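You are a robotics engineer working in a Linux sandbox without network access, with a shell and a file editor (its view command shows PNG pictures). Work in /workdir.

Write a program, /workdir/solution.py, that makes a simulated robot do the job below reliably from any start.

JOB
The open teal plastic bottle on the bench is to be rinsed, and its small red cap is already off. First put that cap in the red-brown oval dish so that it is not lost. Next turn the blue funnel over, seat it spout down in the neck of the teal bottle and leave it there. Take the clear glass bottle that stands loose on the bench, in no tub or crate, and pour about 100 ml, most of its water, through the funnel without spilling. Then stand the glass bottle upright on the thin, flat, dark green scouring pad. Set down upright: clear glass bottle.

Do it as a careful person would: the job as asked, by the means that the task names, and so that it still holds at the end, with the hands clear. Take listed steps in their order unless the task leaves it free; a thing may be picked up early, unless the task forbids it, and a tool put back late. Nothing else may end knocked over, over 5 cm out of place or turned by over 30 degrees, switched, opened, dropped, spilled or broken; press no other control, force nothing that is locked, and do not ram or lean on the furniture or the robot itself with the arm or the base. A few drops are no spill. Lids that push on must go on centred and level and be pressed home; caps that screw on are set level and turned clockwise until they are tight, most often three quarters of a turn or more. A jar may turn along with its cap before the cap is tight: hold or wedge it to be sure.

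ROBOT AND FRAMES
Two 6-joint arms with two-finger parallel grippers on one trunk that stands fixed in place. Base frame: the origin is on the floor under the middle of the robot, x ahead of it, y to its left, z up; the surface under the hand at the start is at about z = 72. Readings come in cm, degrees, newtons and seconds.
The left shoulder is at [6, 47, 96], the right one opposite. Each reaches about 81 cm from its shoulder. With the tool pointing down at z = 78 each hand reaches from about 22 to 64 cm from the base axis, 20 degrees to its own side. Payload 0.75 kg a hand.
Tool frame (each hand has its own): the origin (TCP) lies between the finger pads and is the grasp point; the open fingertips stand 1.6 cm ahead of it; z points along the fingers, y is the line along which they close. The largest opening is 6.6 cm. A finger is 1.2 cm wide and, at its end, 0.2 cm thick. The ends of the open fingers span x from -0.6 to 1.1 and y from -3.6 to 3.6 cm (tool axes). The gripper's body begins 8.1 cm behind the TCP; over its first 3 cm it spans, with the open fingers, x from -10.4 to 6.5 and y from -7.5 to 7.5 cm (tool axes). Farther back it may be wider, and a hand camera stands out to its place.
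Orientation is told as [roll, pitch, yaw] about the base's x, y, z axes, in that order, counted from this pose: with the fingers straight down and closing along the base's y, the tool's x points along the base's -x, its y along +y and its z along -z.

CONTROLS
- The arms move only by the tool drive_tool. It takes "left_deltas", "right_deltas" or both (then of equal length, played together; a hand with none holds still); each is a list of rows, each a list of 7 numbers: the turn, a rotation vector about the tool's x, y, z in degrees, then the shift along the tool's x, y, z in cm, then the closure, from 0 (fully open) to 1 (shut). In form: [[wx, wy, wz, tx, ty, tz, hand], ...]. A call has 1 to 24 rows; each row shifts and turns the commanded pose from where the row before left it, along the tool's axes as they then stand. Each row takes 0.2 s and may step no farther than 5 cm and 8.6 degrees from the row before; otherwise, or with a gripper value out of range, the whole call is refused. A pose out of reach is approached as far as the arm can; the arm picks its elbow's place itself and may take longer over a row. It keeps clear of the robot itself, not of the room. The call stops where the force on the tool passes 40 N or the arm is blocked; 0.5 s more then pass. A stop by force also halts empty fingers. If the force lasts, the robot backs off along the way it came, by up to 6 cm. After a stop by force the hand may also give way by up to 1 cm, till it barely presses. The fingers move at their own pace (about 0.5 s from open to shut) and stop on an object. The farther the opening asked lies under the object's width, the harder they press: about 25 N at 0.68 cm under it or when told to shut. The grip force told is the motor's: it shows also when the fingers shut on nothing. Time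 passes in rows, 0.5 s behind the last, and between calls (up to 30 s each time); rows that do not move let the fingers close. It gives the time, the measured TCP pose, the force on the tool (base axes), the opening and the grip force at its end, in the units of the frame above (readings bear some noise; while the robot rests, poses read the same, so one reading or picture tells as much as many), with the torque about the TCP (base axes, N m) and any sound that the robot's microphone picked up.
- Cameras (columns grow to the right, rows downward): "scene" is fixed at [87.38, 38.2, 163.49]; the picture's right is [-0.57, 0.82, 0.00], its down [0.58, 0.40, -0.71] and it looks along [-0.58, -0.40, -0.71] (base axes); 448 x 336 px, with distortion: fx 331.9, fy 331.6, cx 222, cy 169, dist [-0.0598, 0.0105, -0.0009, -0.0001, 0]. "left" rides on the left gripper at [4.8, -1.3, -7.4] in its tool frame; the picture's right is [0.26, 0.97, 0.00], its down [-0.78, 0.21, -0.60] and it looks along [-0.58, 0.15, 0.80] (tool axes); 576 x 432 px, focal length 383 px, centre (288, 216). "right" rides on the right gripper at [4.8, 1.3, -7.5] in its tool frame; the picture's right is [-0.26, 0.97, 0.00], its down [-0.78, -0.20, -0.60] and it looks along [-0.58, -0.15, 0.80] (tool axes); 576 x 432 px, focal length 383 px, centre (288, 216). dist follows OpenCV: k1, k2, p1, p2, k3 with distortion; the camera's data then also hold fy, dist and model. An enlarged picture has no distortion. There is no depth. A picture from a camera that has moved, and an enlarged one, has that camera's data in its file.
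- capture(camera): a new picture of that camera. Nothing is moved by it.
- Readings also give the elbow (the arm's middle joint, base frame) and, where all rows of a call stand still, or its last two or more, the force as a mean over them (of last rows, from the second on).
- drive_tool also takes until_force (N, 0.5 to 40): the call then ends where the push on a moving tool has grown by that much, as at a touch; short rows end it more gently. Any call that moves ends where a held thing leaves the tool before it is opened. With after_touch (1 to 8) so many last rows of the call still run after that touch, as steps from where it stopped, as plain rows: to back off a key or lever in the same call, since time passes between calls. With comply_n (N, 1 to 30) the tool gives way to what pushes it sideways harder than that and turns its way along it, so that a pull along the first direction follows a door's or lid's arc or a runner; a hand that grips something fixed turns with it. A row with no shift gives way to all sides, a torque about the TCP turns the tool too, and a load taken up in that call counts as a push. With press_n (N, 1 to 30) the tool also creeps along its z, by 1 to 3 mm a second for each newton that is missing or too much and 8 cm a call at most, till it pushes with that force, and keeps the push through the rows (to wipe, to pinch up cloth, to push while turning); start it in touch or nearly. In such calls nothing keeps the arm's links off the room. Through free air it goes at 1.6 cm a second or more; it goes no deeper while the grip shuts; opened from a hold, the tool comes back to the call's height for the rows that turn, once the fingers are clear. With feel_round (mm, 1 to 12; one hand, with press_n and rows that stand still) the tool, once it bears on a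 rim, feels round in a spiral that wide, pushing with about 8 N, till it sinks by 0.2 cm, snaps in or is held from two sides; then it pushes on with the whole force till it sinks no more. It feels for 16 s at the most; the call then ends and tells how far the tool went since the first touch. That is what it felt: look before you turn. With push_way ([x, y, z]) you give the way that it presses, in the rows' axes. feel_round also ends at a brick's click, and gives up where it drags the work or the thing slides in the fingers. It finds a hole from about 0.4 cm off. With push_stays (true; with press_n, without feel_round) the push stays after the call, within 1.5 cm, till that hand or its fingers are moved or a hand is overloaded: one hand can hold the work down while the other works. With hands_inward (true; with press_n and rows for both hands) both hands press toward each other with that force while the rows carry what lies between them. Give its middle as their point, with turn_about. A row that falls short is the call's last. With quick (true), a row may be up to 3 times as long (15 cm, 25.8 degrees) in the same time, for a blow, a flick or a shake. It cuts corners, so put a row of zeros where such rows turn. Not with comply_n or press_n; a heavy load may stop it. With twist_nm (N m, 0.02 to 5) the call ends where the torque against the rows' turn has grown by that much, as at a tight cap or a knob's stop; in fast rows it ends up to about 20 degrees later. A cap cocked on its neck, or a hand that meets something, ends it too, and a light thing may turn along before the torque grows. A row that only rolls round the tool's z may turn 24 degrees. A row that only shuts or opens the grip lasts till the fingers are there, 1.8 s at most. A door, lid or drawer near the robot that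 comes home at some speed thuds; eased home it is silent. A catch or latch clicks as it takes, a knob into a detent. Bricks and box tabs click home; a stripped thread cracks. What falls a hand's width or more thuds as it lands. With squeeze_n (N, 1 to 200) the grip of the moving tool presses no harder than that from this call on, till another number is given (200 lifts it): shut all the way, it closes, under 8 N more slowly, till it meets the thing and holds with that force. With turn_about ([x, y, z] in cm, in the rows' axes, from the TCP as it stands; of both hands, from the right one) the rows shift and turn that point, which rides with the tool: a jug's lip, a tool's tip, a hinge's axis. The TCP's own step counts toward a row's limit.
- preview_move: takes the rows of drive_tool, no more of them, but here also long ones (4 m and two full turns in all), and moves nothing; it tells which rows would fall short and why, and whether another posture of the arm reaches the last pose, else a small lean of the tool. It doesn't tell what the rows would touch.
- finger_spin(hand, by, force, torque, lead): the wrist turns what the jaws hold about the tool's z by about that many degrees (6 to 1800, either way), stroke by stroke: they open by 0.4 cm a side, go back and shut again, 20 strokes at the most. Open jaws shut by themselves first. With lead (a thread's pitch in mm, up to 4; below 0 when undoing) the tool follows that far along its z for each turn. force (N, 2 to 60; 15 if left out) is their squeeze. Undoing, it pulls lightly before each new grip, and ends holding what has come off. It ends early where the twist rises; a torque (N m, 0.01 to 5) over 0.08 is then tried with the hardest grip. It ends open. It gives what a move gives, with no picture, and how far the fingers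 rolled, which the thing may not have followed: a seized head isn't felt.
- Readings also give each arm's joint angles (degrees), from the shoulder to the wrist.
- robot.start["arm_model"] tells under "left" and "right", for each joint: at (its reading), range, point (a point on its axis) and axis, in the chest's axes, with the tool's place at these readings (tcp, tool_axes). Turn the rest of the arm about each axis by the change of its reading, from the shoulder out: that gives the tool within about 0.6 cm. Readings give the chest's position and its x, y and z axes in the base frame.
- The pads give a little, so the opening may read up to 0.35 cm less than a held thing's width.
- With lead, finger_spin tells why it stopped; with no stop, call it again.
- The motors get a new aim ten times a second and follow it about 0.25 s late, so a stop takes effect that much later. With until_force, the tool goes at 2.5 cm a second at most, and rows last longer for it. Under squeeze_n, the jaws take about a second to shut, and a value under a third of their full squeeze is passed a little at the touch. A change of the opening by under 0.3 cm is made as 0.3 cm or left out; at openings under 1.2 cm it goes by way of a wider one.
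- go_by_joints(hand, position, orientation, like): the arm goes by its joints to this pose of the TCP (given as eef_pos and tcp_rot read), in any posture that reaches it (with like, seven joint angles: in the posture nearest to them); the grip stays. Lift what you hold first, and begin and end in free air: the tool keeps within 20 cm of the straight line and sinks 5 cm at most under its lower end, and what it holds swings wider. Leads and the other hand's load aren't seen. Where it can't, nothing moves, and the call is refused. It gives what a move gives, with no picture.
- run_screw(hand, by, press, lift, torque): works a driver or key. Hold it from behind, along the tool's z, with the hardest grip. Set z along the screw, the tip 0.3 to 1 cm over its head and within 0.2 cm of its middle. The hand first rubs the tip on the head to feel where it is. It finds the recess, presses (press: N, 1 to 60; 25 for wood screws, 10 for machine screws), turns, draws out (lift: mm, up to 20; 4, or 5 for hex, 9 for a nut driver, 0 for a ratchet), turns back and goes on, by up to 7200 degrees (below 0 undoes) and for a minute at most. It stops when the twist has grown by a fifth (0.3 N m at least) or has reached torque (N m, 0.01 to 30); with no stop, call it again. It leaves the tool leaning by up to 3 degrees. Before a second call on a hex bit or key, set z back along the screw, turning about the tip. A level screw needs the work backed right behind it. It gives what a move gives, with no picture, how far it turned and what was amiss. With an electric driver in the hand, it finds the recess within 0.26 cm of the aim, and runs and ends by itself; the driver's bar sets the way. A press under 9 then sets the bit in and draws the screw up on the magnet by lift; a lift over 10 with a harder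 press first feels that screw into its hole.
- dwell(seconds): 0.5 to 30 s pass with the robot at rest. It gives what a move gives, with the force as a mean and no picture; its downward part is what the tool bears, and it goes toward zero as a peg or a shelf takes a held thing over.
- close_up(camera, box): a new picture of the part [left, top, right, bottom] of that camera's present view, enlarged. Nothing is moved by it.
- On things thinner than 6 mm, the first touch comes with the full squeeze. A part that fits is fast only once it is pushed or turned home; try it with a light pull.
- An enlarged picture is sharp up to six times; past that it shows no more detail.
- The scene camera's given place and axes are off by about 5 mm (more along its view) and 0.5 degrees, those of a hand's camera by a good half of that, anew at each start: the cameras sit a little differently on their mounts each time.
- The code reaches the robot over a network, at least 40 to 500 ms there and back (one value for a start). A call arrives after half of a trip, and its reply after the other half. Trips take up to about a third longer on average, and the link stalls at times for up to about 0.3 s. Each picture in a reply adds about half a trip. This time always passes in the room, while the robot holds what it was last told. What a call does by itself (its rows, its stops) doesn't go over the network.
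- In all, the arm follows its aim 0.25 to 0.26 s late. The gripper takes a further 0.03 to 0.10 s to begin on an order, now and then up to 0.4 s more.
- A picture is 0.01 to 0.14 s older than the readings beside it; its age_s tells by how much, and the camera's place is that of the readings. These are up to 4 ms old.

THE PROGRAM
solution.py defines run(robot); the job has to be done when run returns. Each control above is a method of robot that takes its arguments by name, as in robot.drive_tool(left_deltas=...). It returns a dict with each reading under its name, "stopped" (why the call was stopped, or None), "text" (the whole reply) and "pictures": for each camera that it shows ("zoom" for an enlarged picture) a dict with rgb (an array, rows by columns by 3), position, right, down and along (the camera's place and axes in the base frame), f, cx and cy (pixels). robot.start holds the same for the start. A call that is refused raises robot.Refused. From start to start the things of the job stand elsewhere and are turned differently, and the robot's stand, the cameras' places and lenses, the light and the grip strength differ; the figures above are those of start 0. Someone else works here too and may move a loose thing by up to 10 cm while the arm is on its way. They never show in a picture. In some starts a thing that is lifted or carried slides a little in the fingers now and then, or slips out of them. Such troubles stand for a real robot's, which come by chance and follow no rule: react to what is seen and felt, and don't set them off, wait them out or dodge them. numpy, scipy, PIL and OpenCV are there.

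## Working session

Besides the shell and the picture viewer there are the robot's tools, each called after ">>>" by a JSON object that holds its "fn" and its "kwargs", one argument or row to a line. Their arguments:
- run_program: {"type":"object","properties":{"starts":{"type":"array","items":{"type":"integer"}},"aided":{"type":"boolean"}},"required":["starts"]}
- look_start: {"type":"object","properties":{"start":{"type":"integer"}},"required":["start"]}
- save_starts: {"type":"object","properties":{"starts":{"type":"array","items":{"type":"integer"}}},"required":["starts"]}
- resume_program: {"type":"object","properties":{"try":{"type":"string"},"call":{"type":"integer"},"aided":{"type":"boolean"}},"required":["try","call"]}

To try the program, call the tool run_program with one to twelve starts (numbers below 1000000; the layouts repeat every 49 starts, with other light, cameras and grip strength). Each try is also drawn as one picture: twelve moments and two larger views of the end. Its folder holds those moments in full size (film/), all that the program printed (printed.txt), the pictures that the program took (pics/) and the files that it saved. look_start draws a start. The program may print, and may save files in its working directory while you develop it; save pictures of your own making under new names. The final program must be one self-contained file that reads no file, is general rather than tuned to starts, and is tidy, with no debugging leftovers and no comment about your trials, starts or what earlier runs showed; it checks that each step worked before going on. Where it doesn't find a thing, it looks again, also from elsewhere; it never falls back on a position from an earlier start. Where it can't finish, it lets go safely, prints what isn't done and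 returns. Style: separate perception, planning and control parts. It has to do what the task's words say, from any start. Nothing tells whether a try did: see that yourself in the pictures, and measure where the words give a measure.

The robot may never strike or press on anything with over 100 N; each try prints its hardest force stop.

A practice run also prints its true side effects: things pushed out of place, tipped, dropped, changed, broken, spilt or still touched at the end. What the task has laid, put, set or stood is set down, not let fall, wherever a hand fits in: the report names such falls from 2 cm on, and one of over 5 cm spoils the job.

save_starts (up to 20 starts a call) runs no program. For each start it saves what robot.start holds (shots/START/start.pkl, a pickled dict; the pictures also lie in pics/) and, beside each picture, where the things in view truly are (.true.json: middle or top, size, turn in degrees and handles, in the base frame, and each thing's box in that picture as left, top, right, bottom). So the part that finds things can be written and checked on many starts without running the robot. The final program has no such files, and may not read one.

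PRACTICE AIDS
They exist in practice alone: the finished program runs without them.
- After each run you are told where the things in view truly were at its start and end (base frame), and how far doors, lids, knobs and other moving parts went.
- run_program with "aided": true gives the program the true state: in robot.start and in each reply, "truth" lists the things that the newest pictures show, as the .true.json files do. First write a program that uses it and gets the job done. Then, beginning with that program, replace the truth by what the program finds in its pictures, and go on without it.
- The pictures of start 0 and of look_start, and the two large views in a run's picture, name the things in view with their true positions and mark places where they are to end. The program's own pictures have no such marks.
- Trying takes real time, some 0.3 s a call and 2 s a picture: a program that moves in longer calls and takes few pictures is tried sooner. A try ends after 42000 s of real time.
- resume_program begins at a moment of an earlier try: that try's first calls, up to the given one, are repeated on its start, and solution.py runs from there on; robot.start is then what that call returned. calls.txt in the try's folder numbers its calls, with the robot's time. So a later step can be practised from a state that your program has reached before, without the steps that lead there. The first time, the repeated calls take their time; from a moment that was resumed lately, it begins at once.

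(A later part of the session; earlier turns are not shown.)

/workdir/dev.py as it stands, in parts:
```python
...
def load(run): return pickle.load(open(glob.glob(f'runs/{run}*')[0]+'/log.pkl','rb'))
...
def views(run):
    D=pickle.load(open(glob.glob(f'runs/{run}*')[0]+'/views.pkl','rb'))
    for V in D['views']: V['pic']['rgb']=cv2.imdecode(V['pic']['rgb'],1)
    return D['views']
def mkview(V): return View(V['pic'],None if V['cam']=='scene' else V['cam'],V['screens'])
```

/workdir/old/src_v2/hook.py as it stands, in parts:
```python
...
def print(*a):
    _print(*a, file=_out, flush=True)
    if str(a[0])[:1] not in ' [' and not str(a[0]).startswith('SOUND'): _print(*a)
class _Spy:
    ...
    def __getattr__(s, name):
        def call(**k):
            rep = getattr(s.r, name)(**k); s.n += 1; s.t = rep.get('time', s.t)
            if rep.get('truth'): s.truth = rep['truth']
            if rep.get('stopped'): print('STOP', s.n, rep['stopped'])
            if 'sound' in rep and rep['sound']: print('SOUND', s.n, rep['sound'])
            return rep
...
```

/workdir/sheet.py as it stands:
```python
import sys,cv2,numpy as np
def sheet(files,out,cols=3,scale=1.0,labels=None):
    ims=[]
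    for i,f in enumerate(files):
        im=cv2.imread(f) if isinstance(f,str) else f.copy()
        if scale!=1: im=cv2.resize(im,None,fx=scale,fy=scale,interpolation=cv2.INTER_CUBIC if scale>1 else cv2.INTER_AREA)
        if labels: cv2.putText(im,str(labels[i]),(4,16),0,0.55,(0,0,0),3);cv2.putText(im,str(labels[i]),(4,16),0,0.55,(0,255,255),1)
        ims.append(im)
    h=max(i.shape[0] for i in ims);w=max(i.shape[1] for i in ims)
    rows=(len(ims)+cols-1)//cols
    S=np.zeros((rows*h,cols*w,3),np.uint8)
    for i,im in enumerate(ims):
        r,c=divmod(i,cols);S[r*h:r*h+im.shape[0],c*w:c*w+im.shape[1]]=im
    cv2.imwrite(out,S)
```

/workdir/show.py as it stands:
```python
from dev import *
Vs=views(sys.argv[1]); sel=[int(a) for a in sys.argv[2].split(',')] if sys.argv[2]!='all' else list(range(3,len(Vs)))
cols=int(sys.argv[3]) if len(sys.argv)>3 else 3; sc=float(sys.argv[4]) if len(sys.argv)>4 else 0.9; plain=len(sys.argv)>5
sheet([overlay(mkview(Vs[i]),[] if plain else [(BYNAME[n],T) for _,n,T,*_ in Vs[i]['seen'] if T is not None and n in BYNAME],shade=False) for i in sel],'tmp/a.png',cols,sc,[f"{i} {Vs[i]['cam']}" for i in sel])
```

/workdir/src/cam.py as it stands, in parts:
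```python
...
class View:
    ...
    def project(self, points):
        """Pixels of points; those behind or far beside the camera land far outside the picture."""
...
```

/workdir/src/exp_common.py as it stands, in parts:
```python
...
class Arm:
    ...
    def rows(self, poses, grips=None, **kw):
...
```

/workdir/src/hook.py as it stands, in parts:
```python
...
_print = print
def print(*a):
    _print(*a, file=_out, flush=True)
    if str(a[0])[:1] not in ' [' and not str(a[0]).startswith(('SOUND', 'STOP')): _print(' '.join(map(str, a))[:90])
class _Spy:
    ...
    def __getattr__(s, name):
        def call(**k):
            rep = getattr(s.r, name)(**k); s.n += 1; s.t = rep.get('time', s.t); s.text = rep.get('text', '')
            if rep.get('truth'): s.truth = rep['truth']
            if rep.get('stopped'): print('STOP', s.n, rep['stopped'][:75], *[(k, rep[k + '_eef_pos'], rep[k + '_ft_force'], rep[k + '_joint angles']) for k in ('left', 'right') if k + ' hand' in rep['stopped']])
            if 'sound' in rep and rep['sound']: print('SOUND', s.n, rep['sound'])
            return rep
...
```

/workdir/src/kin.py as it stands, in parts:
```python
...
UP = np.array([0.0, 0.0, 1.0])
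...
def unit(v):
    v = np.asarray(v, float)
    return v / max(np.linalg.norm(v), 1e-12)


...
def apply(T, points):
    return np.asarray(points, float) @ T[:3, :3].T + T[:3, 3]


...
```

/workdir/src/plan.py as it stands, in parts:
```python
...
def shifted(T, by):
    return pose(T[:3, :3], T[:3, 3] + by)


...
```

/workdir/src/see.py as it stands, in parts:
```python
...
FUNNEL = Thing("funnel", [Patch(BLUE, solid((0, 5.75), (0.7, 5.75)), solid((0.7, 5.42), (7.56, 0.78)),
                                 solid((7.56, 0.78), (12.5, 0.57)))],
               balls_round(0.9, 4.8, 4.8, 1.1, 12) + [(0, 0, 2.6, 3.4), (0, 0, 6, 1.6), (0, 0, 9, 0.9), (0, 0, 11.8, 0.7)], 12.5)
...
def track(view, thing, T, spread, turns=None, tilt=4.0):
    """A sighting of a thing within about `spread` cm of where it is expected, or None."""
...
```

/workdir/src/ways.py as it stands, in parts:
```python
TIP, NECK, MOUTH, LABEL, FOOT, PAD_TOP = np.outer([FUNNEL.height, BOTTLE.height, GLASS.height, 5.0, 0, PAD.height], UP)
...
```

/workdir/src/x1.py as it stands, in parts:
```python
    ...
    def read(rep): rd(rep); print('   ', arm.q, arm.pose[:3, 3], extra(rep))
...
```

>>> {"fn": "run_program", "kwargs": {
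  "starts": [107,111,116,127,138,100,101,102,104,105,106,109],
  "aided": true
}}

```text
start 107: the program ran to its end; ended at 389 s after 228 calls; force stops 0; side effects: none; picture: runs/036_start107/film.png
truly, at the start (base frame, cm): 
truly, at the end (base frame, cm): 
About 105 ml are poured.
STOP 215 stopped in row 3 (right hand): the force on the tool changed by as much as was asked; the commanded pose now lies on the row's line, as far along as the tool got
The job is done.

start 111: the program ran to its end; ended at 404 s after 253 calls; force stops 0; side effects: none; picture: runs/036_start111/film.png
truly, at the start (base frame, cm): 
truly, at the end (base frame, cm): 
Trying again: the funnel's spout is not over the neck.
About 101 ml are poured.
The job is done.

start 116: the program ran to its end; ended at 364 s after 206 calls; force stops 0; side effects: none; picture: runs/036_start116/film.png
truly, at the start (base frame, cm): lid middle [27.0, 10.0, 73.4], turned -90.0 degrees; soap dish middle [28.3, 23.6, 73.5], turned 76.0 degrees; funnel middle [46.9, 21.4, 78.2], turned 112.0 degrees; thick bleach bottle middle [41.5, -8.7, 85.1], turned -96.0 degrees; dirty bottle middle [34.4, -30.6, 83.4], turned -93.0 degrees; scouring pad middle [56.1, -8.6, 72.3], its own corners [[52.5, -1.5, 72.3], [50.7, -13.8, 72.3], [59.4, -15.7, 72.5], [61.1, -3.3, 72.3]], 100% lying open; clean bottle middle [52.5, -56.6, 84.2], turned 9.0 degrees; clean bottle middle [54.6, -49.7, 84.2], turned 128.0 degrees
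truly, at the end (base frame, cm): 
About 118 ml are poured.
STOP 194 stopped in row 3 (right hand): the force on the tool changed by as much as was asked; the commanded pose now lies on the row's line, as far along as the tool got
The job is done.

start 127: the program ran to its end; ended at 470 s after 250 calls; force stops 9, the hardest at 40 N; side effects: none; picture: runs/036_start127/film.png
truly, at the start (base frame, cm): lid middle [32.0, 15.0, 73.4], turned -90.0 degrees; soap dish middle [24.3, 38.8, 73.5], turned -81.0 degrees; funnel middle [57.6, 22.7, 78.2], turned 26.0 degrees; thick bleach bottle middle [50.0, -5.8, 85.1], turned -113.0 degrees; dirty bottle middle [44.2, -26.5, 83.4], turned 173.0 degrees; scouring pad middle [61.1, -3.6, 72.3], its own corners [[57.5, 3.5, 72.3], [55.7, -8.8, 72.3], [64.4, -10.7, 72.5], [66.1, 1.7, 72.3]], 100% lying open; clean bottle middle [57.5, -51.6, 84.2], turned 9.0 degrees; clean bottle middle [59.6, -44.7, 84.2], turned 128.0 degrees
truly, at the end (base frame, cm): 
se is now the measured one
The right arm stopped: stopped in row 2 (right hand): the force on the tool passed its limit at 40 N (the readings are from after the stop); the commanded pose is now the measured one.
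STOP 213 stopped in row 6 (right hand): the force on the tool passed its limit at 40 N (the readings are from after the stop); the commanded pose is now the measured one
STOP 215 stopped in row 8 (right hand): the force on the tool passed its limit at 40 N (the readings are from after the stop); the commanded pose is now the measured one
The right arm stopped: stopped in row 8 (right hand): the force on the tool passed its limit at 40 N (the readings are from after the stop); the commanded pose is now the measured one.
STOP 216 stopped in row 6 (right hand): the force on the tool passed its limit at 40 N (the readings are from after the stop); the commanded pose is now the measured one
STOP 217 stopped in row 9 (right hand): the force on the tool passed its limit at 40 N (the readings are from after the stop); the commanded pose is now the measured one
The right arm stopped: stopped in row 9 (right hand): the force on the tool passed its limit at 40 N (the readings are from after the stop); the commanded pose is now the measured one.
STOP 218 stopped in row 6 (right hand): the force on the tool passed its limit at 40 N (the readings are from after the stop); the commanded pose is now the measured one
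STOP 219 stopped in row 8 (right hand): the force on the tool passed its limit at 40 N (the readings are from after the stop); the commanded pose is now the measured one
The right arm stopped: stopped in row 8 (right hand): the force on the tool passed its limit at 40 N (the readings are from after the stop); the commanded pose is now the measured one.
STOP 220 stopped in row 5 (right hand): the force on the tool passed its limit at 40 N (the readings are from after the stop); the commanded pose is now the measured one
STOP 221 stopped in row 4 (right hand): the force on the tool passed its limit at 40 N (the readings are from after the stop); the commanded pose is now the measured one
The right arm stopped: stopped in row 4 (right hand): the force on the tool passed its limit at 40 N (the readings are from after the stop); the commanded pose is now the measured one.
STOP 237 stopped in row 7 (right hand): the force on the tool changed by as much as was asked; the commanded pose now lies on the row's line, as far along as the tool got
The job is done.

start 138: the program ran to its end; ended at 568 s after 302 calls; force stops 1, the hardest at 50 N; side effects: none; picture: runs/036_start138/film.png
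truly, at the start (base frame, cm): 
truly, at the end (base frame, cm): 
STOP 58 stopped in row 1 (left hand): the force on the tool passed its limit at 50 N (the readings are from after the stop); the commanded pose is now the measured one
The left arm stopped: stopped in row 1 (left hand): the force on the tool passed its limit at 50 N (the readings are from after the stop); the commanded pose is now the measured one.
STOP 133 stopped in row 6 (left hand): the force on the tool changed by as much as was asked; the commanded pose now lies on the row's line, as far along as the tool got
About 101 ml are poured.
STOP 288 stopped in row 9 (right hand): the force on the tool changed by as much as was asked; the commanded pose now lies on the row's line, as far along as the tool got
The job is done.

start 100: the program ran to its end; ended at 373 s after 218 calls; force stops 0; side effects: none; picture: runs/036_start100/film.png
truly, at the start (base frame, cm): 
truly, at the end (base frame, cm): 
Trying again: there is no way to bring the glass bottle to the funnel.
About 97 ml are poured.
STOP 205 stopped in row 3 (right hand): the force on the tool changed by as much as was asked; the commanded pose now lies on the row's line, as far along as the tool got
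The job is done.

start 101: the program ran to its end; ended at 330 s after 164 calls; force stops 11, the hardest at 40 N; side effects: red crate is still touched; loose bottle was dropped, not set down; picture: runs/036_start101/film.png
truly, at the start (base frame, cm): 
truly, at the end (base frame, cm): 
hand): the force on the tool passed its limit at 40 N (the readings are from after the stop); the commanded pose is now the measured one
The right arm stopped: stopped in row 4 (right hand): the force on the tool passed its limit at 40 N (the readings are from after the stop); the commanded pose is now the measured one.
STOP 147 stopped in row 5 (right hand): the force on the tool passed its limit at 40 N (the readings are from after the stop); the commanded pose is now the measured one
STOP 148 stopped in row 4 (right hand): the force on the tool passed its limit at 40 N (the readings are from after the stop); the commanded pose is now the measured one
The right arm stopped: stopped in row 4 (right hand): the force on the tool passed its limit at 40 N (the readings are from after the stop); the commanded pose is now the measured one.
STOP 149 stopped in row 4 (right hand): the force on the tool passed its limit at 40 N (the readings are from after the stop); the commanded pose is now the measured one
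The right arm stopped: stopped in row 4 (right hand): the force on the tool passed its limit at 40 N (the readings are from after the stop); the commanded pose is now the measured one.
STOP 152 stopped in row 4 (right hand): the force on the tool passed its limit at 40 N (the readings are from after the stop); the commanded pose is now the measured one
The right arm stopped: stopped in row 4 (right hand): the force on the tool passed its limit at 40 N (the readings are from after the stop); the commanded pose is now the measured one.
STOP 153 stopped in row 4 (right hand): the force on the tool passed its limit at 40 N (the readings are from after the stop); the commanded pose is now the measured one
STOP 154 stopped in row 4 (right hand): the force on the tool passed its limit at 40 N (the readings are from after the stop); the commanded pose is now the measured one
The right arm stopped: stopped in row 4 (right hand): the force on the tool passed its limit at 40 N (the readings are from after the stop); the commanded pose is now the measured one.
STOP 156 stopped in row 2 (right hand): the force on the tool passed its limit at 40 N (the readings are from after the stop); the commanded pose is now the measured one
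STOP 159 stopped in row 7 (right hand): the force on the tool changed by as much as was asked; the commanded pose now lies on the row's line, as far along as the tool got
Not done: pour 100 ml through the funnel; stand the glass bottle on the pad.

start 102: the program ran to its end; ended at 481 s after 228 calls; force stops 7, the hardest at 40 N; side effects: none; picture: runs/036_start102/film.png
truly, at the start (base frame, cm): 
truly, at the end (base frame, cm): lid middle [32.0, 0.0, 73.4], turned -90.0 degrees; soap dish middle [28.8, 23.1, 73.5], turned -136.0 degrees; funnel middle [56.5, 12.0, 78.2], turned 49.0 degrees; thick bleach bottle middle [40.5, -10.8, 85.1], turned 19.0 degrees; dirty bottle middle [32.0, -39.9, 83.4], turned -140.0 degrees; scouring pad middle [61.1, -18.6, 72.3], its own corners [[57.5, -11.5, 72.3], [55.7, -23.8, 72.3], [64.4, -25.7, 72.5], [66.1, -13.3, 72.3]], 100% lying open; label scrap middle [61.5, 26.5, 72.0], its own corners [[60.6, 26.9, 72.0], [61.4, 25.4, 72.0], [62.5, 26.0, 72.0], [61.6, 27.5, 72.0]], 100% lying open; clean bottle middle [59.6, -59.7, 84.2], turned 128.0 degrees
are from after the stop); the commanded pose is now the measured one
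The left arm stopped: stopped in row 2 (left hand): the force on the tool passed its limit at 40 N (the readings are from after the stop); the commanded pose is now the measured one.
STOP 58 stopped in row 2 (left hand): the force on the tool passed its limit at 40 N (the readings are from after the stop); the commanded pose is now the measured one
The left arm stopped: stopped in row 2 (left hand): the force on the tool passed its limit at 40 N (the readings are from after the stop); the commanded pose is now the measured one.
STOP 89 stopped in row 1 (left hand): the force on the tool passed its limit at 40 N (the readings are from after the stop); the commanded pose is now the measured one
The left arm stopped: stopped in row 1 (left hand): the force on the tool passed its limit at 40 N (the readings are from after the stop); the commanded pose is now the measured one.
STOP 114 stopped in row 2 (left hand): the force on the tool passed its limit at 40 N (the readings are from after the stop); the commanded pose is now the measured one
The left arm stopped: stopped in row 2 (left hand): the force on the tool passed its limit at 40 N (the readings are from after the stop); the commanded pose is now the measured one.
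STOP 139 stopped in row 2 (left hand): the force on the tool passed its limit at 40 N (the readings are from after the stop); the commanded pose is now the measured one
The left arm stopped: stopped in row 2 (left hand): the force on the tool passed its limit at 40 N (the readings are from after the stop); the commanded pose is now the measured one.
STOP 166 stopped in row 2 (left hand): the force on the tool passed its limit at 40 N (the readings are from after the stop); the commanded pose is now the measured one
The left arm stopped: stopped in row 2 (left hand): the force on the tool passed its limit at 40 N (the readings are from after the stop); the commanded pose is now the measured one.
STOP 224 stopped in row 2 (left hand): the force on the tool passed its limit at 40 N (the readings are from after the stop); the commanded pose is now the measured one
The left arm stopped: stopped in row 2 (left hand): the force on the tool passed its limit at 40 N (the readings are from after the stop); the commanded pose is now the measured one.
Not done: put the cap in the dish; seat the funnel in the teal bottle; pour 100 ml through the funnel; stand the glass bottle on the pad.

start 104: the program ran to its end; ended at 502 s after 252 calls; force stops 0; side effects: none; picture: runs/036_start104/film.png
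truly, at the start (base frame, cm): 
truly, at the end (base frame, cm): 
About 106 ml are poured.
The job is done.

start 105: the program ran to its end; ended at 237 s after 152 calls; force stops 0; side effects: bleach bottle tipped; bleach bottle was pushed out of place; picture: runs/036_start105/film.png
truly, at the start (base frame, cm): lid middle [32.0, 5.0, 73.4], turned -90.0 degrees; soap dish middle [26.7, 29.0, 73.5], turned -124.0 degrees; funnel middle [48.6, 17.5, 78.2], turned 155.0 degrees; thick bleach bottle middle [28.7, -10.6, 85.1], turned -61.0 degrees; dirty bottle middle [44.4, -32.6, 83.4], turned 165.0 degrees; scouring pad middle [61.1, -13.6, 72.3], its own corners [[57.5, -6.5, 72.3], [55.7, -18.8, 72.3], [64.4, -20.7, 72.5], [66.1, -8.3, 72.3]], 100% lying open
truly, at the end (base frame, cm): 
truly, parts that move: marble slides from 0 (shut) to 53 (open) mm: -0 at the start, -0 to -0 on the way, -0 at the end
Trying again: the funnel cannot be seen in the neck.
Giving up: the funnel cannot be found.
Not done: seat the funnel in the teal bottle; pour 100 ml through the funnel; stand the glass bottle on the pad.

start 106: the program ran to its end; ended at 468 s after 229 calls; force stops 0; side effects: none; picture: runs/036_start106/film.png
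truly, at the start (base frame, cm): lid middle [27.0, 10.0, 73.4], turned -90.0 degrees; soap dish middle [25.8, 30.1, 73.5], turned 63.0 degrees; funnel middle [49.7, 13.7, 78.2], turned 75.0 degrees; thick bleach bottle middle [39.8, -10.1, 85.1], turned -23.0 degrees; dirty bottle middle [22.3, -28.2, 83.4], turned -18.0 degrees; scouring pad middle [56.1, -8.6, 72.3], its own corners [[52.5, -1.5, 72.3], [50.7, -13.8, 72.3], [59.4, -15.7, 72.5], [61.1, -3.3, 72.3]], 100% lying open; clean bottle middle [52.5, -56.6, 84.2], turned 9.0 degrees; clean bottle middle [54.6, -49.7, 84.2], turned 128.0 degrees
truly, at the end (base frame, cm): 
About 105 ml are poured.
STOP 215 stopped in row 3 (right hand): the force on the tool changed by as much as was asked; the commanded pose now lies on the row's line, as far along as the tool got
The job is done.

start 109: the program ran to its end; ended at 413 s after 215 calls; force stops 0; side effects: none; picture: runs/036_start109/film.png
truly, at the start (base frame, cm): lid middle [32.0, 10.0, 73.4], turned -90.0 degrees; soap dish middle [26.9, 29.8, 73.5], turned -94.0 degrees; funnel middle [46.2, 25.9, 78.2], turned -81.0 degrees; thick bleach bottle middle [53.0, 6.0, 85.1], turned 5.0 degrees; dirty bottle middle [30.6, -30.1, 83.4], turned 93.0 degrees; scouring pad middle [61.1, -8.6, 72.3], its own corners [[57.5, -1.5, 72.3], [55.7, -13.8, 72.3], [64.4, -15.7, 72.5], [66.1, -3.3, 72.3]], 100% lying open; clean bottle middle [57.5, -56.6, 84.2], turned 9.0 degrees; clean bottle middle [59.6, -49.7, 84.2], turned 128.0 degrees
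truly, at the end (base frame, cm): 
About 101 ml are poured.
STOP 203 stopped in row 9 (right hand): the force on the tool changed by as much as was asked; the commanded pose now lies on the row's line, as far along as the tool got
The job is done.
```

```bash
cd /workdir && python - <<'E'
s=open('src/hook.py').read()
s=s.replace("""    if str(a[0])[:1] not in ' [' and not str(a[0]).startswith('SOUND'): _print(*a)""","""    if str(a[0])[:1] not in ' [' and not str(a[0]).startswith(('SOUND', 'STOP')): _print(' '.join(map(str, a))[:90])""")
s=s.replace("print('STOP', s.n, rep['stopped'])","print('STOP', s.n, rep['stopped'][:75], *[(k, rep[k + '_eef_pos'], rep[k + '_ft_force'], rep[k + '_joint angles']) for k in ('left', 'right') if k + ' hand' in rep['stopped']])")
open('src/hook.py','w').write(s)
E
grep -v "plan .* None" runs/036_start102/trace.txt | sed -n '14,60p' | cut -c1-190
```

```text
  v7 c9 scene spot glass bottle: [ 34.25 -39.88  71.9 ] ax [-0. -0.  1.] sup 0.78 vis 1.00 err [2.25 0.02]
  v7 c9 scene spot funnel: [57.11 11.18 71.91] ax [0. 0. 1.] sup 0.93 vis 1.00 err [ 1.26 -0.07]
  v7 c9 scene spot oval dish: [29.58 22.64 71.79] ax [-0.01  0.    1.  ] sup 0.72 vis 1.00 err [ 0.78 -0.46]
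  v7 c9 scene spot red cap: [33.45 -0.3  71.9 ] ax [ 0. -0.  1.] sup 0.95 vis 1.00 err [ 1.45 -0.3 ]
  v7 c9 scene spot scouring pad: [ 62.39 -18.48  71.95] ax [-0.  0.  1.] sup 0.87 vis 1.00 err [1.29 0.12]
[16s c9] cap_into_dish
[16s c9] inspect left oval dish
  plan right 0.5 [  0. -11.  78.   0. 112.   0.] [21.4 46.  44.5 37.3 26.3] 0.0s
  plan left 1.3 [ 75. -18. 136. -16.  55.  69.] [18.1 46.  19.3  8.3  6.8] 0.2s
  v8 c13 left spot funnel: [58.29 14.59 70.56] ax [-0.04  0.02  1.  ] sup 0.87 vis 1.00 err [2.44 3.35]
  v8 c13 left spot oval dish: [29.42 24.37 70.94] ax [ 0.02 -0.01  1.  ] sup 0.74 vis 1.00 err [0.62 1.27]
  plan left 1.4 [  0. -11.  78.   0. 112.   0.] [43.4 46.  44.5 37.3  8.5] 0.0s
  plan left 7.9 [  67.   40.   74.  -16.   61. -106.] [ 7.  41.6 10.6  6.9 10.8] 1.2s
[36s c14] pick left red cap
[36s c14] inspect left red cap
  plan left 0.9 [ 63.   7. 110.  -1.  49.   3.] [17.  46.  18.9  9.2 11.1] 0.1s
  v9 c16 left spot teal bottle: [42.14 -9.67 70.82] ax [0.03 0.   1.  ] sup 0.75 vis 0.87 err [1.64 1.13]
  v9 c16 left spot red cap: [33.14 -0.15 69.97] ax [0.02 0.   1.  ] sup 0.92 vis 1.00 err [ 1.14 -0.15]
  v9 c16 left spot scouring pad: [ 62.8  -15.33  70.56] ax [0.03 0.02 1.  ] sup 0.94 vis 0.76 err [1.7  3.27]
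  plan left 7.5 [ 68.  43.  67. -16.  68. -91.] [ 5.9 40.  10.6  6.9 10.9] 1.2s
[50s c17] close_in left red cap   
  v10 c19 left track red cap: [31.91 -0.02 69.69] ax [ 0.01 -0.01  1.  ] sup 1.00 vis 1.00 
  v11 c23 left track red cap: [31.97  0.09 70.63] ax [ 0.01 -0.    1.  ] sup 0.99 vis 1.00 
STOP 31 stopped in row 2 (left hand): the force on the tool passed its limit at 40 N (the readings are from after the stop); the commanded pose is now the measured one
The left arm stopped: stopped in row 2 (left hand): the force on the tool passed its limit at 40 N (the readings are from after the stop); the commanded pose is now the measured one.
[68s c31] recover 
[76s c35] cap_into_dish
[76s c35] inspect left oval dish
  plan left 1.4 [ 68.  18.  92. -12.  79. 131.] [17.4 46.  19.3  9.6 13. ] 0.2s
  v12 c38 left spot oval dish: [28.04 23.88 71.75] ax [-0.01 -0.    1.  ] sup 0.95 vis 1.00 err [-0.76  0.78]
  plan left 1.5 [  0. -11.  78.   0. 112.   0.] [43.6 46.  44.5 37.3  8.5] 0.0s
  plan left 7.5 [ 68.  43.  67. -16.  68. -91.] [ 5.9 40.  10.6  6.9 10.9] 1.2s
[94s c40] pick left red cap
[94s c40] inspect left red cap
  plan left 0.9 [ 63.   6. 110.  -1.  49.   4.] [16.8 46.  18.9  9.1 11.1] 0.1s
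  v13 c42 left spot teal bottle: [42.09 -9.7  70.75] ax [0.03 0.   1.  ] sup 0.79 vis 0.92 err [1.59 1.1 ]
  v13 c42 left spot red cap: [33.11 -0.17 69.91] ax [ 0.02 -0.    1.  ] sup 0.94 vis 1.00 err [ 1.11 -0.17]
  v13 c42 left spot scouring pad: [ 62.74 -15.36  70.49] ax [0.03 0.03 1.  ] sup 0.93 vis 0.76 err [1.64 3.24]
  plan left 7.2 [ 68.  43.  67. -16.  68. -91.] [ 6.  40.  10.6  6.9 10.9] 1.2s
[108s c43] close_in left red cap   
  v14 c45 left track red cap: [31.91 -0.03 69.7 ] ax [ 0.01 -0.01  1.  ] sup 1.00 vis 1.00 
  v15 c51 left track red cap: [31.99  0.08 70.6 ] ax [ 0.01 -0.    1.  ] sup 0.99 vis 1.00 
STOP 58 stopped in row 2 (left hand): the force on the tool passed its limit at 40 N (the readings are from after the stop); the commanded pose is now the measured one
The left arm stopped: stopped in row 2 (left hand): the force on the tool passed its limit at 40 N (the readings are from after the stop); the commanded pose is now the measured one.
[127s c58] recover 
[134s c62] cap_into_dish
[134s c62] inspect left oval dish
```

```bash
cd /workdir && grep -v "plan .* None" runs/036_start101/trace.txt | sed -n '/\] pour/,$p' | head -40 | cut -c1-190; echo; grep -v "plan .* None" runs/036_start127/trace.txt | sed -n '/\] stand_glass/,$p' | head -24 | cut -c1-190
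```

```text
[202s c98] pour
  plan right 0.6 [  0. -11.  78.   0. 112.   0.] [29.3 46.  44.5 37.3 25.1] 0.0s
  plan right 6.3 [ -14.   40.  122. -101.  -72.   19.] [20.9 46.   4.4 15.5 13.7] 1.1s
[207s c99] pick right glass bottle
[207s c99] inspect right glass bottle
  plan right 0.8 [ 36. -17. 130.  -2.  53.   7.] [10.6 46.  22.3 15.7 30.8] 0.2s
  v26 c101 right spot glass bottle: [ 46.03 -23.73  73.86] ax [-0.09 -0.01  1.  ] sup 0.84 vis 1.00 err [1.33 1.37]
  plan right 6.0 [-12.  41. 117. -99. -72.  23.] [19.9 46.   4.4 17.9 11.6] 1.1s
  OFFPATH right [ 35. -17. 129.  -1.  54.   6.] -> [[35.0, -17.0, 129.0, -1.0, 54.0, 6.0], [-12.0, 41.0, 117.0, -99.0, -72.0, 23.0], [-12.0, 41.0, 117.0, -99.0, -72.0, 23.0]] got [ 16.   6. 
  plan right 5.4 [-12.  41. 117. -99. -72.  23.] [19.9 46.   4.4 17.9 11.6] 1.1s
[221s c103] close_in right glass bottle   
  v27 c106 right track glass bottle: [ 41.79 -23.9   73.67] ax [-0.01 -0.03  1.  ] sup 0.87 vis 0.76 
[225s c107] inspect right glass bottle
  plan right 1.4 [   7.    6.  104. -164.  -69.   91.] [11.3 46.  22.3 24.8 14.2] 0.2s
  v28 c109 right spot glass bottle: [ 40.27 -25.    71.49] ax [ 0.05 -0.01  1.  ] sup 0.71 vis 1.00 err [-4.43  0.1 ]
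  v28 c109 right spot scouring pad: [ 55.5  -14.74  71.66] ax [0.11 0.06 0.99] sup 0.98 vis 0.74 err [-5.6  -1.14]
  plan right 4.5 [ -12.   46.  104. -119.  -83.   28.] [21.8 46.   4.4 19.6  9.3] 0.9s
[234s c110] close_in right glass bottle   
  v29 c112 right track glass bottle: [ 41.32 -24.24  73.57] ax [ 0.02 -0.03  1.  ] sup 0.89 vis 1.00 
  v30 c115 right track glass bottle: [ 41.55 -24.24  73.36] ax [ 0.01 -0.03  1.  ] sup 0.80 vis 0.99 
  v31 c118 right track glass bottle: [ 41.79 -24.17  73.24] ax [ 0.01 -0.03  1.  ] sup 0.84 vis 0.76 
  plan right 3.6 [  20.   30.   50. -117.  -66.  111.] [ 9.  46.  36.9 32.8 23.9] 0.1s
[263s c131] line_up right glass bottle
  plan right 3.6 [  20.   30.   50. -117.  -66.  111.] [ 9.  46.  36.9 32.8 23.9] 0.1s
  v32 c133 in hand: [ 0.21 -0.   -0.73]
  plan left 1.6 [54. -3. 70.  4. 73. -5.] [21.5 29.9 49.  39.3 18.6] 0.0s
  v33 c135 left track glass bottle: [ 59.71 -13.16 106.56] ax [ 0.02 -0.05  1.  ] sup 0.85 vis 1.00 
  v33 c135 left track funnel: [ 41.2   -8.73 103.52] ax [-0.    0.05 -1.  ] sup 0.91 vis 0.69 
  v34 c136 scene track glass bottle: [ 58.38 -13.97 107.22] ax [ 0.02 -0.05  1.  ] sup 0.84 vis 1.00 
  v34 c136 scene track funnel: [ 40.13  -8.69 104.99] ax [-0.05  0.02 -1.  ] sup 0.81 vis 1.00 
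  OFFSET glass bottle -> funnel [-18.88   5.06  -7.63] expected [-17.06   3.99  -6.  ]
  v35 c137 in hand: [ 0.14 -0.   -0.76]
STOP 138 stopped in row 5 (right hand): the force on the tool passed its limit at 40 N (the readings are from after the stop); the commanded pose is now the measured one
  OFFPATH right [  18.   32.   50. -118.  -67.  111.] -> [[22.0, 23.0, 63.0, -114.0, -58.0, 95.0], [25.0, 18.0, 73.0, -110.0, -50.0, 79.0]] got [  20.   32.   55. -117.  -63.  105.] off [0. 
The right arm stopped: stopped in row 5 (right hand): the force on the tool passed its limit at 40 N (the readings are from after the stop); the commanded pose is now the measured one.
[278s c138] recover 
[283s c141] pour
  plan left 0.6 [  0. -11.  78.   0. 112.   0.] [46.  46.  44.5 37.3  8.5] 0.0s
  plan right 2.8 [  22.   26.   60. -115.  -62.  106.] [ 9.  46.  35.3 33.8 24.8] 0.1s
[287s c142] line_up right glass bottle

[362s c203] stand_glass
  plan left 0.7 [  0. -11.  78.   0. 112.   0.] [41.2 46.  44.5 37.3 14.4] 0.0s
  plan right 17.7 [ 27.  56.  60. -91. -40.  73.] [ 2.  46.   7.8 24.8 10.1] 0.1s
[366s c204] line_up right glass bottle
  plan right 17.7 [ 27.  56.  60. -91. -40.  73.] [ 2.  46.   7.8 24.8 10.1] 0.1s
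  v52 c207 in hand: [ 0.15 -0.   -0.81]
  plan left 1.4 [ 32.  48.  47.  18.  68. -48.] [ 4.2  8.9 17.6 27.  21.5] 0.1s
  v53 c209 left track glass bottle: [61.86 -5.55 77.12] ax [ 0.03 -0.08  1.  ] sup 0.62 vis 1.00 
  v53 c209 left track scouring pad: [60.08 -2.77 69.92] ax [-0.1  -0.02  0.99] sup 0.86 vis 0.82 
  v54 c210 scene track glass bottle: [63.29 -6.69 77.11] ax [0.04 0.02 1.  ] sup 0.59 vis 1.00 
  v54 c210 scene track scouring pad: [62.81 -0.88 75.92] ax [-0.08 -0.05  1.  ] sup 0.74 vis 1.00 
  OFFSET glass bottle -> scouring pad [-2.03  2.97 -6.13] expected [ 0.68  3.1  -6.48]
STOP 212 stopped in row 2 (right hand): the force on the tool passed its limit at 40 N (the readings are from after the stop); the commanded pose is now the measured one
The right arm stopped: stopped in row 2 (right hand): the force on the tool passed its limit at 40 N (the readings are from after the stop); the commanded pose is now the measured one.
[385s c212] recover 
STOP 213 stopped in row 6 (right hand): the force on the tool passed its limit at 40 N (the readings are from after the stop); the commanded pose is now the measured one
[387s c213] stand_glass
  plan left 1.2 [  0. -11.  78.   0. 112.   0.] [41.2 46.  44.5 37.3 14.4] 0.0s
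  plan right 19.9 [ 26.  55.  61. -95. -50.  73.] [ 0.6 46.   8.2 25.1  9.6] 0.1s
[392s c214] line_up right glass bottle
  plan right 19.9 [ 26.  55.  61. -95. -50.  73.] [ 0.6 46.   8.2 25.1  9.6] 0.1s
STOP 215 stopped in row 8 (right hand): the force on the tool passed its limit at 40 N (the readings are from after the stop); the commanded pose is now the measured one
The right arm stopped: stopped in row 8 (right hand): the force on the tool passed its limit at 40 N (the readings are from after the stop); the commanded pose is now the measured one.
[394s c215] recover 
```

View /workdir/runs/036_start102/film.png

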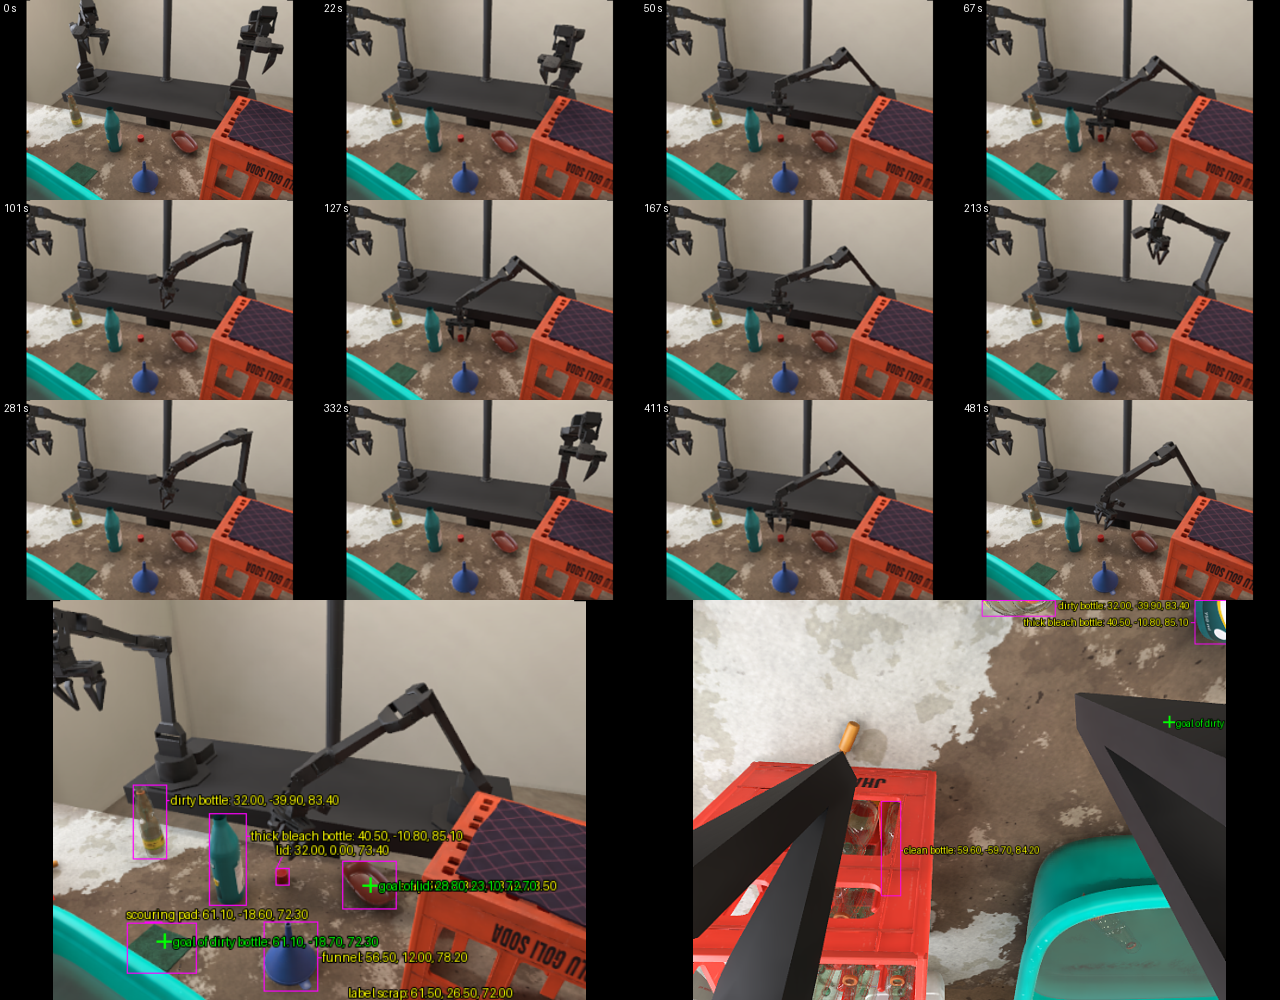

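```bash
cd /workdir && ls runs/036_start101/film runs/036_start102/film; sed -n '18,32p' runs/036_start102/calls.txt | tr '\n' ';'
```

```text
runs/036_start101/film:
00_0s.png
01_17s.png
02_42s.png
03_58s.png
04_85s.png
05_103s.png
06_132s.png
07_159s.png
08_199s.png
09_235s.png
10_290s.png
11_330s.png

runs/036_start102/film:
00_0s.png
01_22s.png
02_50s.png
03_67s.png
04_101s.png
05_127s.png
06_167s.png
07_213s.png
08_281s.png
09_332s.png
10_411s.png
11_481s.png
18 50.7 s drive_tool;19 51.0 s capture;20 53.3 s drive_tool;21 54.6 s drive_tool;22 55.6 s drive_tool;23 56.0 s capture;24 57.5 s drive_tool;25 58.5 s drive_tool;26 60.7 s drive_tool;27 62.6 s drive_tool;28 64.4 s drive_tool;29 65.5 s drive_tool;30 66.8 s drive_tool;31 68.3 s drive_tool;32 69.4 s drive_tool;
```

```bash
cd /workdir && cat > films.py <<'E'
import sys,glob,cv2,numpy as np
t=[]
for a in sys.argv[2:]:
    r,ids=a.split(':'); fs=sorted(glob.glob(f'runs/{r}/film/*.png'))
    for i in ids.split(','):
        im=cv2.resize(cv2.imread(fs[int(i)]),(448,336)); cv2.putText(im,r[4:]+' '+fs[int(i)].split('/')[-1],(2,14),0,0.5,(0,255,255)); t.append(im)
c=int(sys.argv[1])
while len(t)%c: t.append(0*t[0])
cv2.imwrite('tmp/a.png',np.vstack([np.hstack(t[i:i+c]) for i in range(0,len(t),c)]))
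E
python films.py 3 036_start101:9,10,11 036_start105:8,9,10; grep -v "plan .* None" runs/036_start105/trace.txt | sed -n '/line_up/,$p' | grep -v spot | head -42 | cut -c1-170
```

```text
[115s c72] line_up left funnel
  plan left 1.4 [ 50.  45.  62. 105.  78.  69.] [25.7 25.4 22.8 20.1 20.9] 0.1s
  plan right 0.6 [ 59. -30.  97.   0.  88.  -1.] [24.2 10.6 44.9 33.9 44.7] 0.1s
  v19 c77 right track funnel: [ 27.06 -12.59 115.24] ax [ 0.17  0.08 -0.98] sup 0.87 vis 1.00 
  v19 c77 right track teal bottle: [ 31.4  -10.33  72.48] ax [-0.07  0.04  1.  ] sup 0.98 vis 0.52 
  v20 c78 scene track funnel: [ 28.54 -14.1  113.73] ax [ 0.08  0.08 -0.99] sup 0.82 vis 1.00 
  v20 c78 scene track teal bottle: NONE
  OFFSET funnel -> teal bottle [ 0.51  2.17 -6.06] expected [ 0.   -0.12 -6.98]
  v21 c84 right track funnel: [ 27.52 -10.41 111.73] ax [ 0.18  0.09 -0.98] sup 0.77 vis 1.00 
  v21 c84 right track teal bottle: [ 31.56 -10.13  72.51] ax [-0.08  0.03  1.  ] sup 1.00 vis 0.53 
  v22 c85 scene track funnel: [ 28.99 -11.74 110.44] ax [ 0.1   0.1  -0.99] sup 0.81 vis 1.00 
  v22 c85 scene track teal bottle: NONE
  OFFSET funnel -> teal bottle [-0.08 -0.14 -2.56] expected [-0.01 -0.05 -2.77]
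  v23 c89 right track funnel: [ 28.24  -9.3  112.08] ax [ 0.09 -0.03 -1.  ] sup 0.79 vis 1.00 
  v23 c89 right track teal bottle: [ 31.45 -10.23  72.52] ax [-0.07  0.03  1.  ] sup 0.97 vis 0.53 
  v24 c90 scene track funnel: [ 29.64 -10.8  110.45] ax [-0.01 -0.01 -1.  ] sup 0.83 vis 1.00 
  v24 c90 scene track teal bottle: NONE
  OFFSET funnel -> teal bottle [ 0.32  0.25 -2.7 ] expected [ 0.04  0.03 -2.67]
  v25 c93 right track funnel: [ 28.62  -9.14 112.22] ax [ 0.06 -0.04 -1.  ] sup 0.80 vis 1.00 
  v25 c93 right track teal bottle: [ 31.57 -10.09  72.54] ax [-0.08  0.03  1.  ] sup 1.00 vis 0.53 
  v26 c94 scene track funnel: [ 30.02 -10.64 110.39] ax [-0.03 -0.01 -1.  ] sup 0.85 vis 1.00 
  v26 c94 scene track teal bottle: NONE
  OFFSET funnel -> teal bottle [ 0.32  0.24 -2.8 ] expected [ 0.12  0.01 -2.74]
  v27 c99 right track funnel: [ 28.78  -9.08 112.16] ax [ 0.08 -0.03 -1.  ] sup 0.77 vis 1.00 
  v27 c99 right track teal bottle: [ 31.58 -10.06  72.48] ax [-0.07  0.03  1.  ] sup 1.00 vis 0.53 
  v28 c100 scene track funnel: [ 30.07 -10.64 110.22] ax [-0.    0.01 -1.  ] sup 0.84 vis 1.00 
  v28 c100 scene track teal bottle: NONE
  OFFSET funnel -> teal bottle [-0.03  0.03 -2.81] expected [-0.07 -0.05 -2.69]
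  v29 c109 right track teal bottle: [ 31.46 -10.18  72.61] ax [-0.08  0.02  1.  ] sup 1.00 vis 0.52 
  still there True
[162s c109] let_go left         
  plan left 1.4 [  0. -11.  78.   0. 112.   0.] [42.2 46.  44.5 37.3  8.5] 0.0s
  v30 c119 right track funnel: NONE
  v30 c119 right track teal bottle: [32.62 -9.72 67.96] ax [ 0.02 -0.04  1.  ] sup 0.48 vis 0.47 
  v31 c120 scene track funnel: NONE
  v31 c120 scene track teal bottle: NONE
  OFFSET funnel -> teal bottle None expected [0.   0.   3.75]
  plan right 0.2 [ 62. -36. 110.  -1.  76.   2.] [15.8 46.  41.3 30.3 44.2] 0.1s
  v32 c122 right track funnel: NONE
  v32 c122 right track teal bottle: [32.35 -9.65 67.11] ax [ 0.04 -0.03  1.  ] sup 0.48 vis 0.43 
  v33 c123 scene track funnel: NONE
  v33 c123 scene track teal bottle: NONE
```

View /workdir/tmp/a.png

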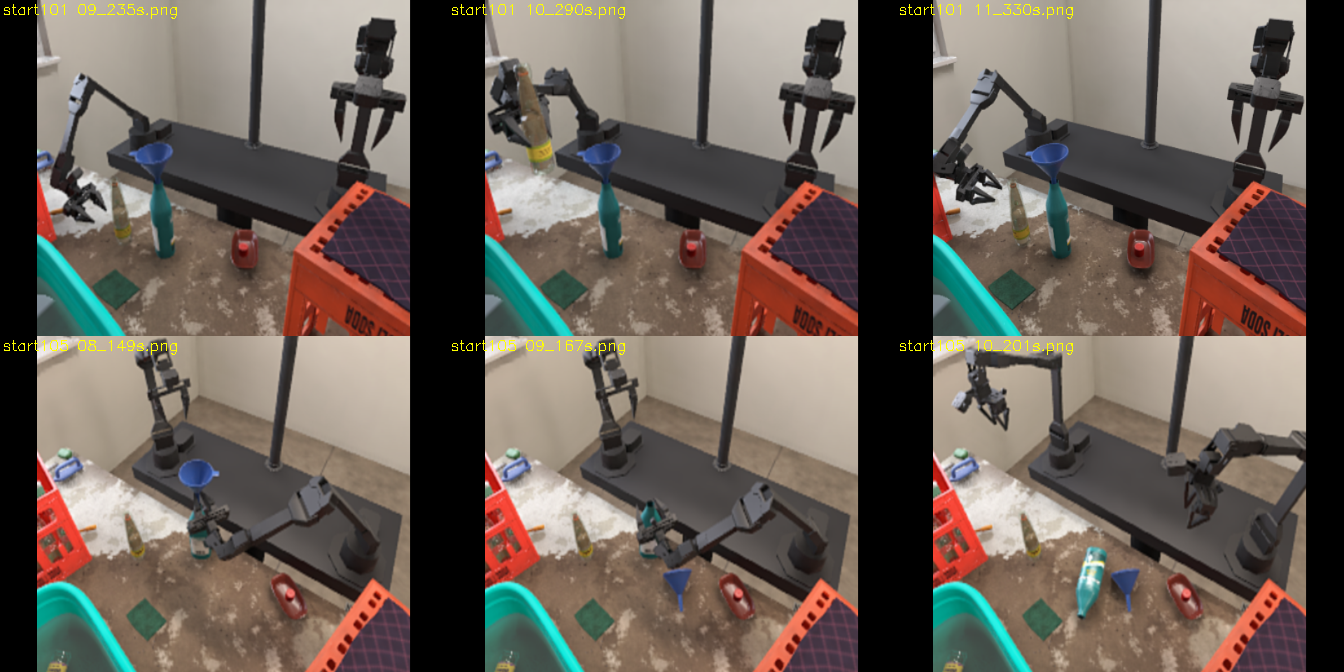

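```bash
cd /workdir && python show.py 036_start105 27,29,28 3 0.85
```

```text
(no output)
```

View /workdir/tmp/a.png

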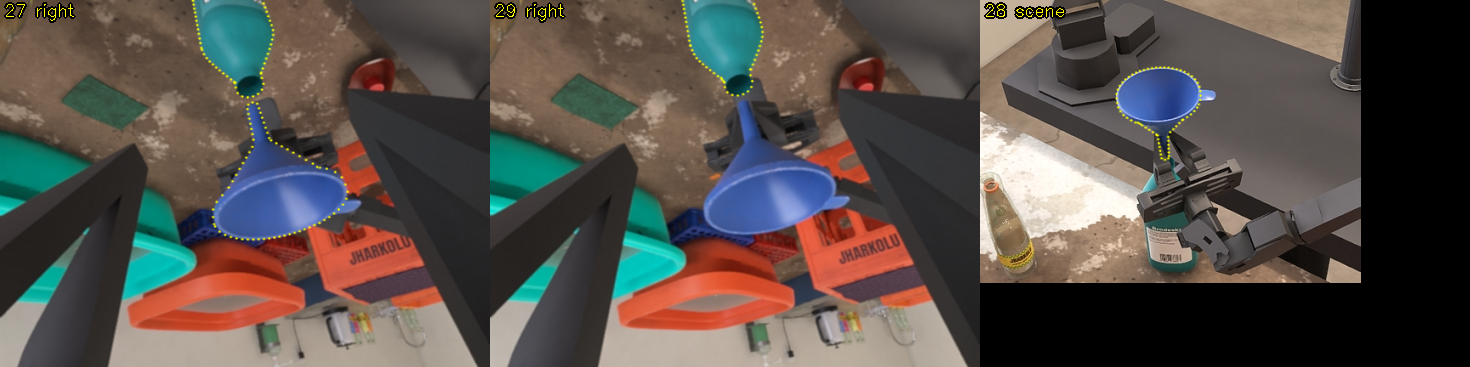

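```bash
cd /workdir && cat > t_off.py <<'E'
from dev import *
import glob
np.set_printoptions(precision=2,suppress=True,linewidth=200)
for f in sorted(glob.glob('runs/03[016]_*/views.pkl')):
    Vs=pickle.load(open(f,'rb'))['views']; rows=[]
    for A,B in zip(Vs,Vs[1:]):
        if A['cam']=='scene' or B['cam']!='scene': continue
        a={n:T for k,n,T,*_ in A['seen'] if k=='track'}; b={n:T for k,n,T,*_ in B['seen'] if k=='track'}
        if a.get('funnel') is None or a.get('teal bottle') is None: continue
        o=apply(a['teal bottle'],NECK)-apply(a['funnel'],TIP)
        if not -4.5<o[2]<-1: continue
        eye=np.array(A['pic']['position']); ray=unit(apply(a['teal bottle'],NECK)-eye); rng=np.linalg.norm(apply(a['teal bottle'],NECK)-eye)
        if b.get('funnel') is None or b.get('teal bottle') is None: rows.append(f'single {b.get("funnel") is not None} {b.get("teal bottle") is not None} range {rng:.0f} ray {ray}'); continue
        p=apply(b['teal bottle'],NECK)-apply(b['funnel'],TIP); r2=unit(apply(b['teal bottle'],NECK)-np.array(B['pic']['position']))
        x=np.linalg.lstsq(np.c_[ray,-r2],p-o,rcond=None)[0]
        rows.append(f'along hand ray {x[0]:.2f} scene {x[1]:.2f} miss {np.linalg.norm(o+x[0]*ray-p-x[1]*r2):.2f} angle {np.degrees(np.arccos(ray@r2)):.0f} range {rng:.0f} ray {ray}')
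    print(f[5:17],len(rows),sum(r.startswith('single') for r in rows),rows[-1] if rows else '')
E
python t_off.py
```

```text
031_start107 3 0 along hand ray 0.12 scene 0.54 miss 0.12 angle 74 range 32 ray [ 0.46  0.54 -0.7 ]
031_start108 4 0 along hand ray 0.74 scene 2.87 miss 0.51 angle 41 range 36 ray [ 0.31 -0.86 -0.4 ]
031_start110 1 0 along hand ray 0.63 scene 3.89 miss 0.08 angle 87 range 35 ray [ 0.56  0.41 -0.72]
031_start111 0 0 
031_start112 1 0 along hand ray -0.76 scene 0.21 miss 0.08 angle 87 range 35 ray [ 0.03  0.68 -0.74]
031_start116 0 0 
031_start127 2 2 single True False range 39 ray [ 0.52  0.47 -0.71]
031_start138 1 0 along hand ray -0.45 scene 1.29 miss 0.09 angle 66 range 37 ray [ 0.5  -0.65 -0.57]
036_start100 2 0 along hand ray -0.08 scene 0.57 miss 0.11 angle 87 range 36 ray [ 0.41  0.5  -0.76]
036_start101 1 0 along hand ray -0.50 scene -1.31 miss 0.16 angle 106 range 36 ray [ 0.47  0.56 -0.68]
036_start102 0 0 
036_start104 1 0 along hand ray -1.32 scene -1.41 miss 0.16 angle 98 range 37 ray [ 0.44  0.52 -0.73]
036_start105 4 4 single True False range 37 ray [ 0.42  0.57 -0.71]
036_start106 1 0 along hand ray 0.53 scene 1.56 miss 0.41 angle 82 range 37 ray [ 0.4   0.59 -0.7 ]
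036_start107 3 0 along hand ray -0.12 scene -1.23 miss 0.07 angle 73 range 32 ray [ 0.44  0.55 -0.71]
036_start109 1 0 along hand ray 0.47 scene 2.77 miss 0.11 angle 85 range 42 ray [ 0.28  0.77 -0.57]
036_start111 7 5 single True False range 34 ray [-0.09  0.69 -0.72]
036_start116 1 0 along hand ray 0.40 scene -1.47 miss 0.07 angle 92 range 35 ray [ 0.52  0.37 -0.77]
036_start127 1 1 single True False range 36 ray [ 0.52  0.48 -0.71]
036_start138 1 0 along hand ray -0.60 scene 0.32 miss 0.05 angle 66 range 39 ray [ 0.5  -0.64 -0.59]
```

```bash
cd /workdir && cat > t_ins.py <<'E'
from dev import *
import glob
np.set_printoptions(precision=2,suppress=True,linewidth=200)
ims=[]
for f in sorted(glob.glob('runs/036_*/views.pkl')):
    Vs=pickle.load(open(f,'rb'))['views']
    for i,V in enumerate(Vs):
        if [n for k,n,*_ in V['seen']]==['teal bottle'] and V['seen'][0][0]=='track':
            A=Vs[i-2]; a={n:T for k,n,T,*_ in A['seen']}; v=mkview(V)
            s=track(v,FUNNEL,shifted(a['funnel'],-2.5*UP),2.0,tilt=6); b=V['seen'][0][2]
            print(f[5:17],'before',apply(a['teal bottle'],NECK)-apply(a['funnel'],TIP),'moved',s and (apply(s.T,TIP)-apply(a['funnel'],TIP),s.T[:3,3]-a['funnel'][:3,3],round(s.support,2)),'bottle',apply(b,NECK)-apply(a['teal bottle'],NECK))
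            u,w=v.project(apply(b,NECK)).astype(int); pad=lambda im: cv2.resize(np.pad(im,((60,60),(60,60),(0,0)))[w+20:w+140,u+20:u+100],None,fx=1.6,fy=1.6)
            ims.append(np.vstack([pad(mkview(A).rgb),pad(v.rgb)]))
cv2.imwrite('tmp/a.png',np.hstack(ims)[...,::-1])
E
python t_ins.py
```

```text
Traceback (most recent call last):
  File "/workdir/t_ins.py", line 9, in <module>
    A=Vs[i-2]; a={n:T for k,n,T,*_ in A['seen']}; v=mkview(V)
                                                    ~~~~~~^^^
  File "/workdir/dev.py", line 37, in mkview
    def mkview(V): return View(V['pic'],None if V['cam']=='scene' else V['cam'],V['screens'])
                          ~~~~^^^^^^^^^^^^^^^^^^^^^^^^^^^^^^^^^^^^^^^^^^^^^^^^^^^^^^^^^^^^^^^
  File "<string>", line 32, in __init__
ValueError: not enough values to unpack (expected 2, got 1)
```

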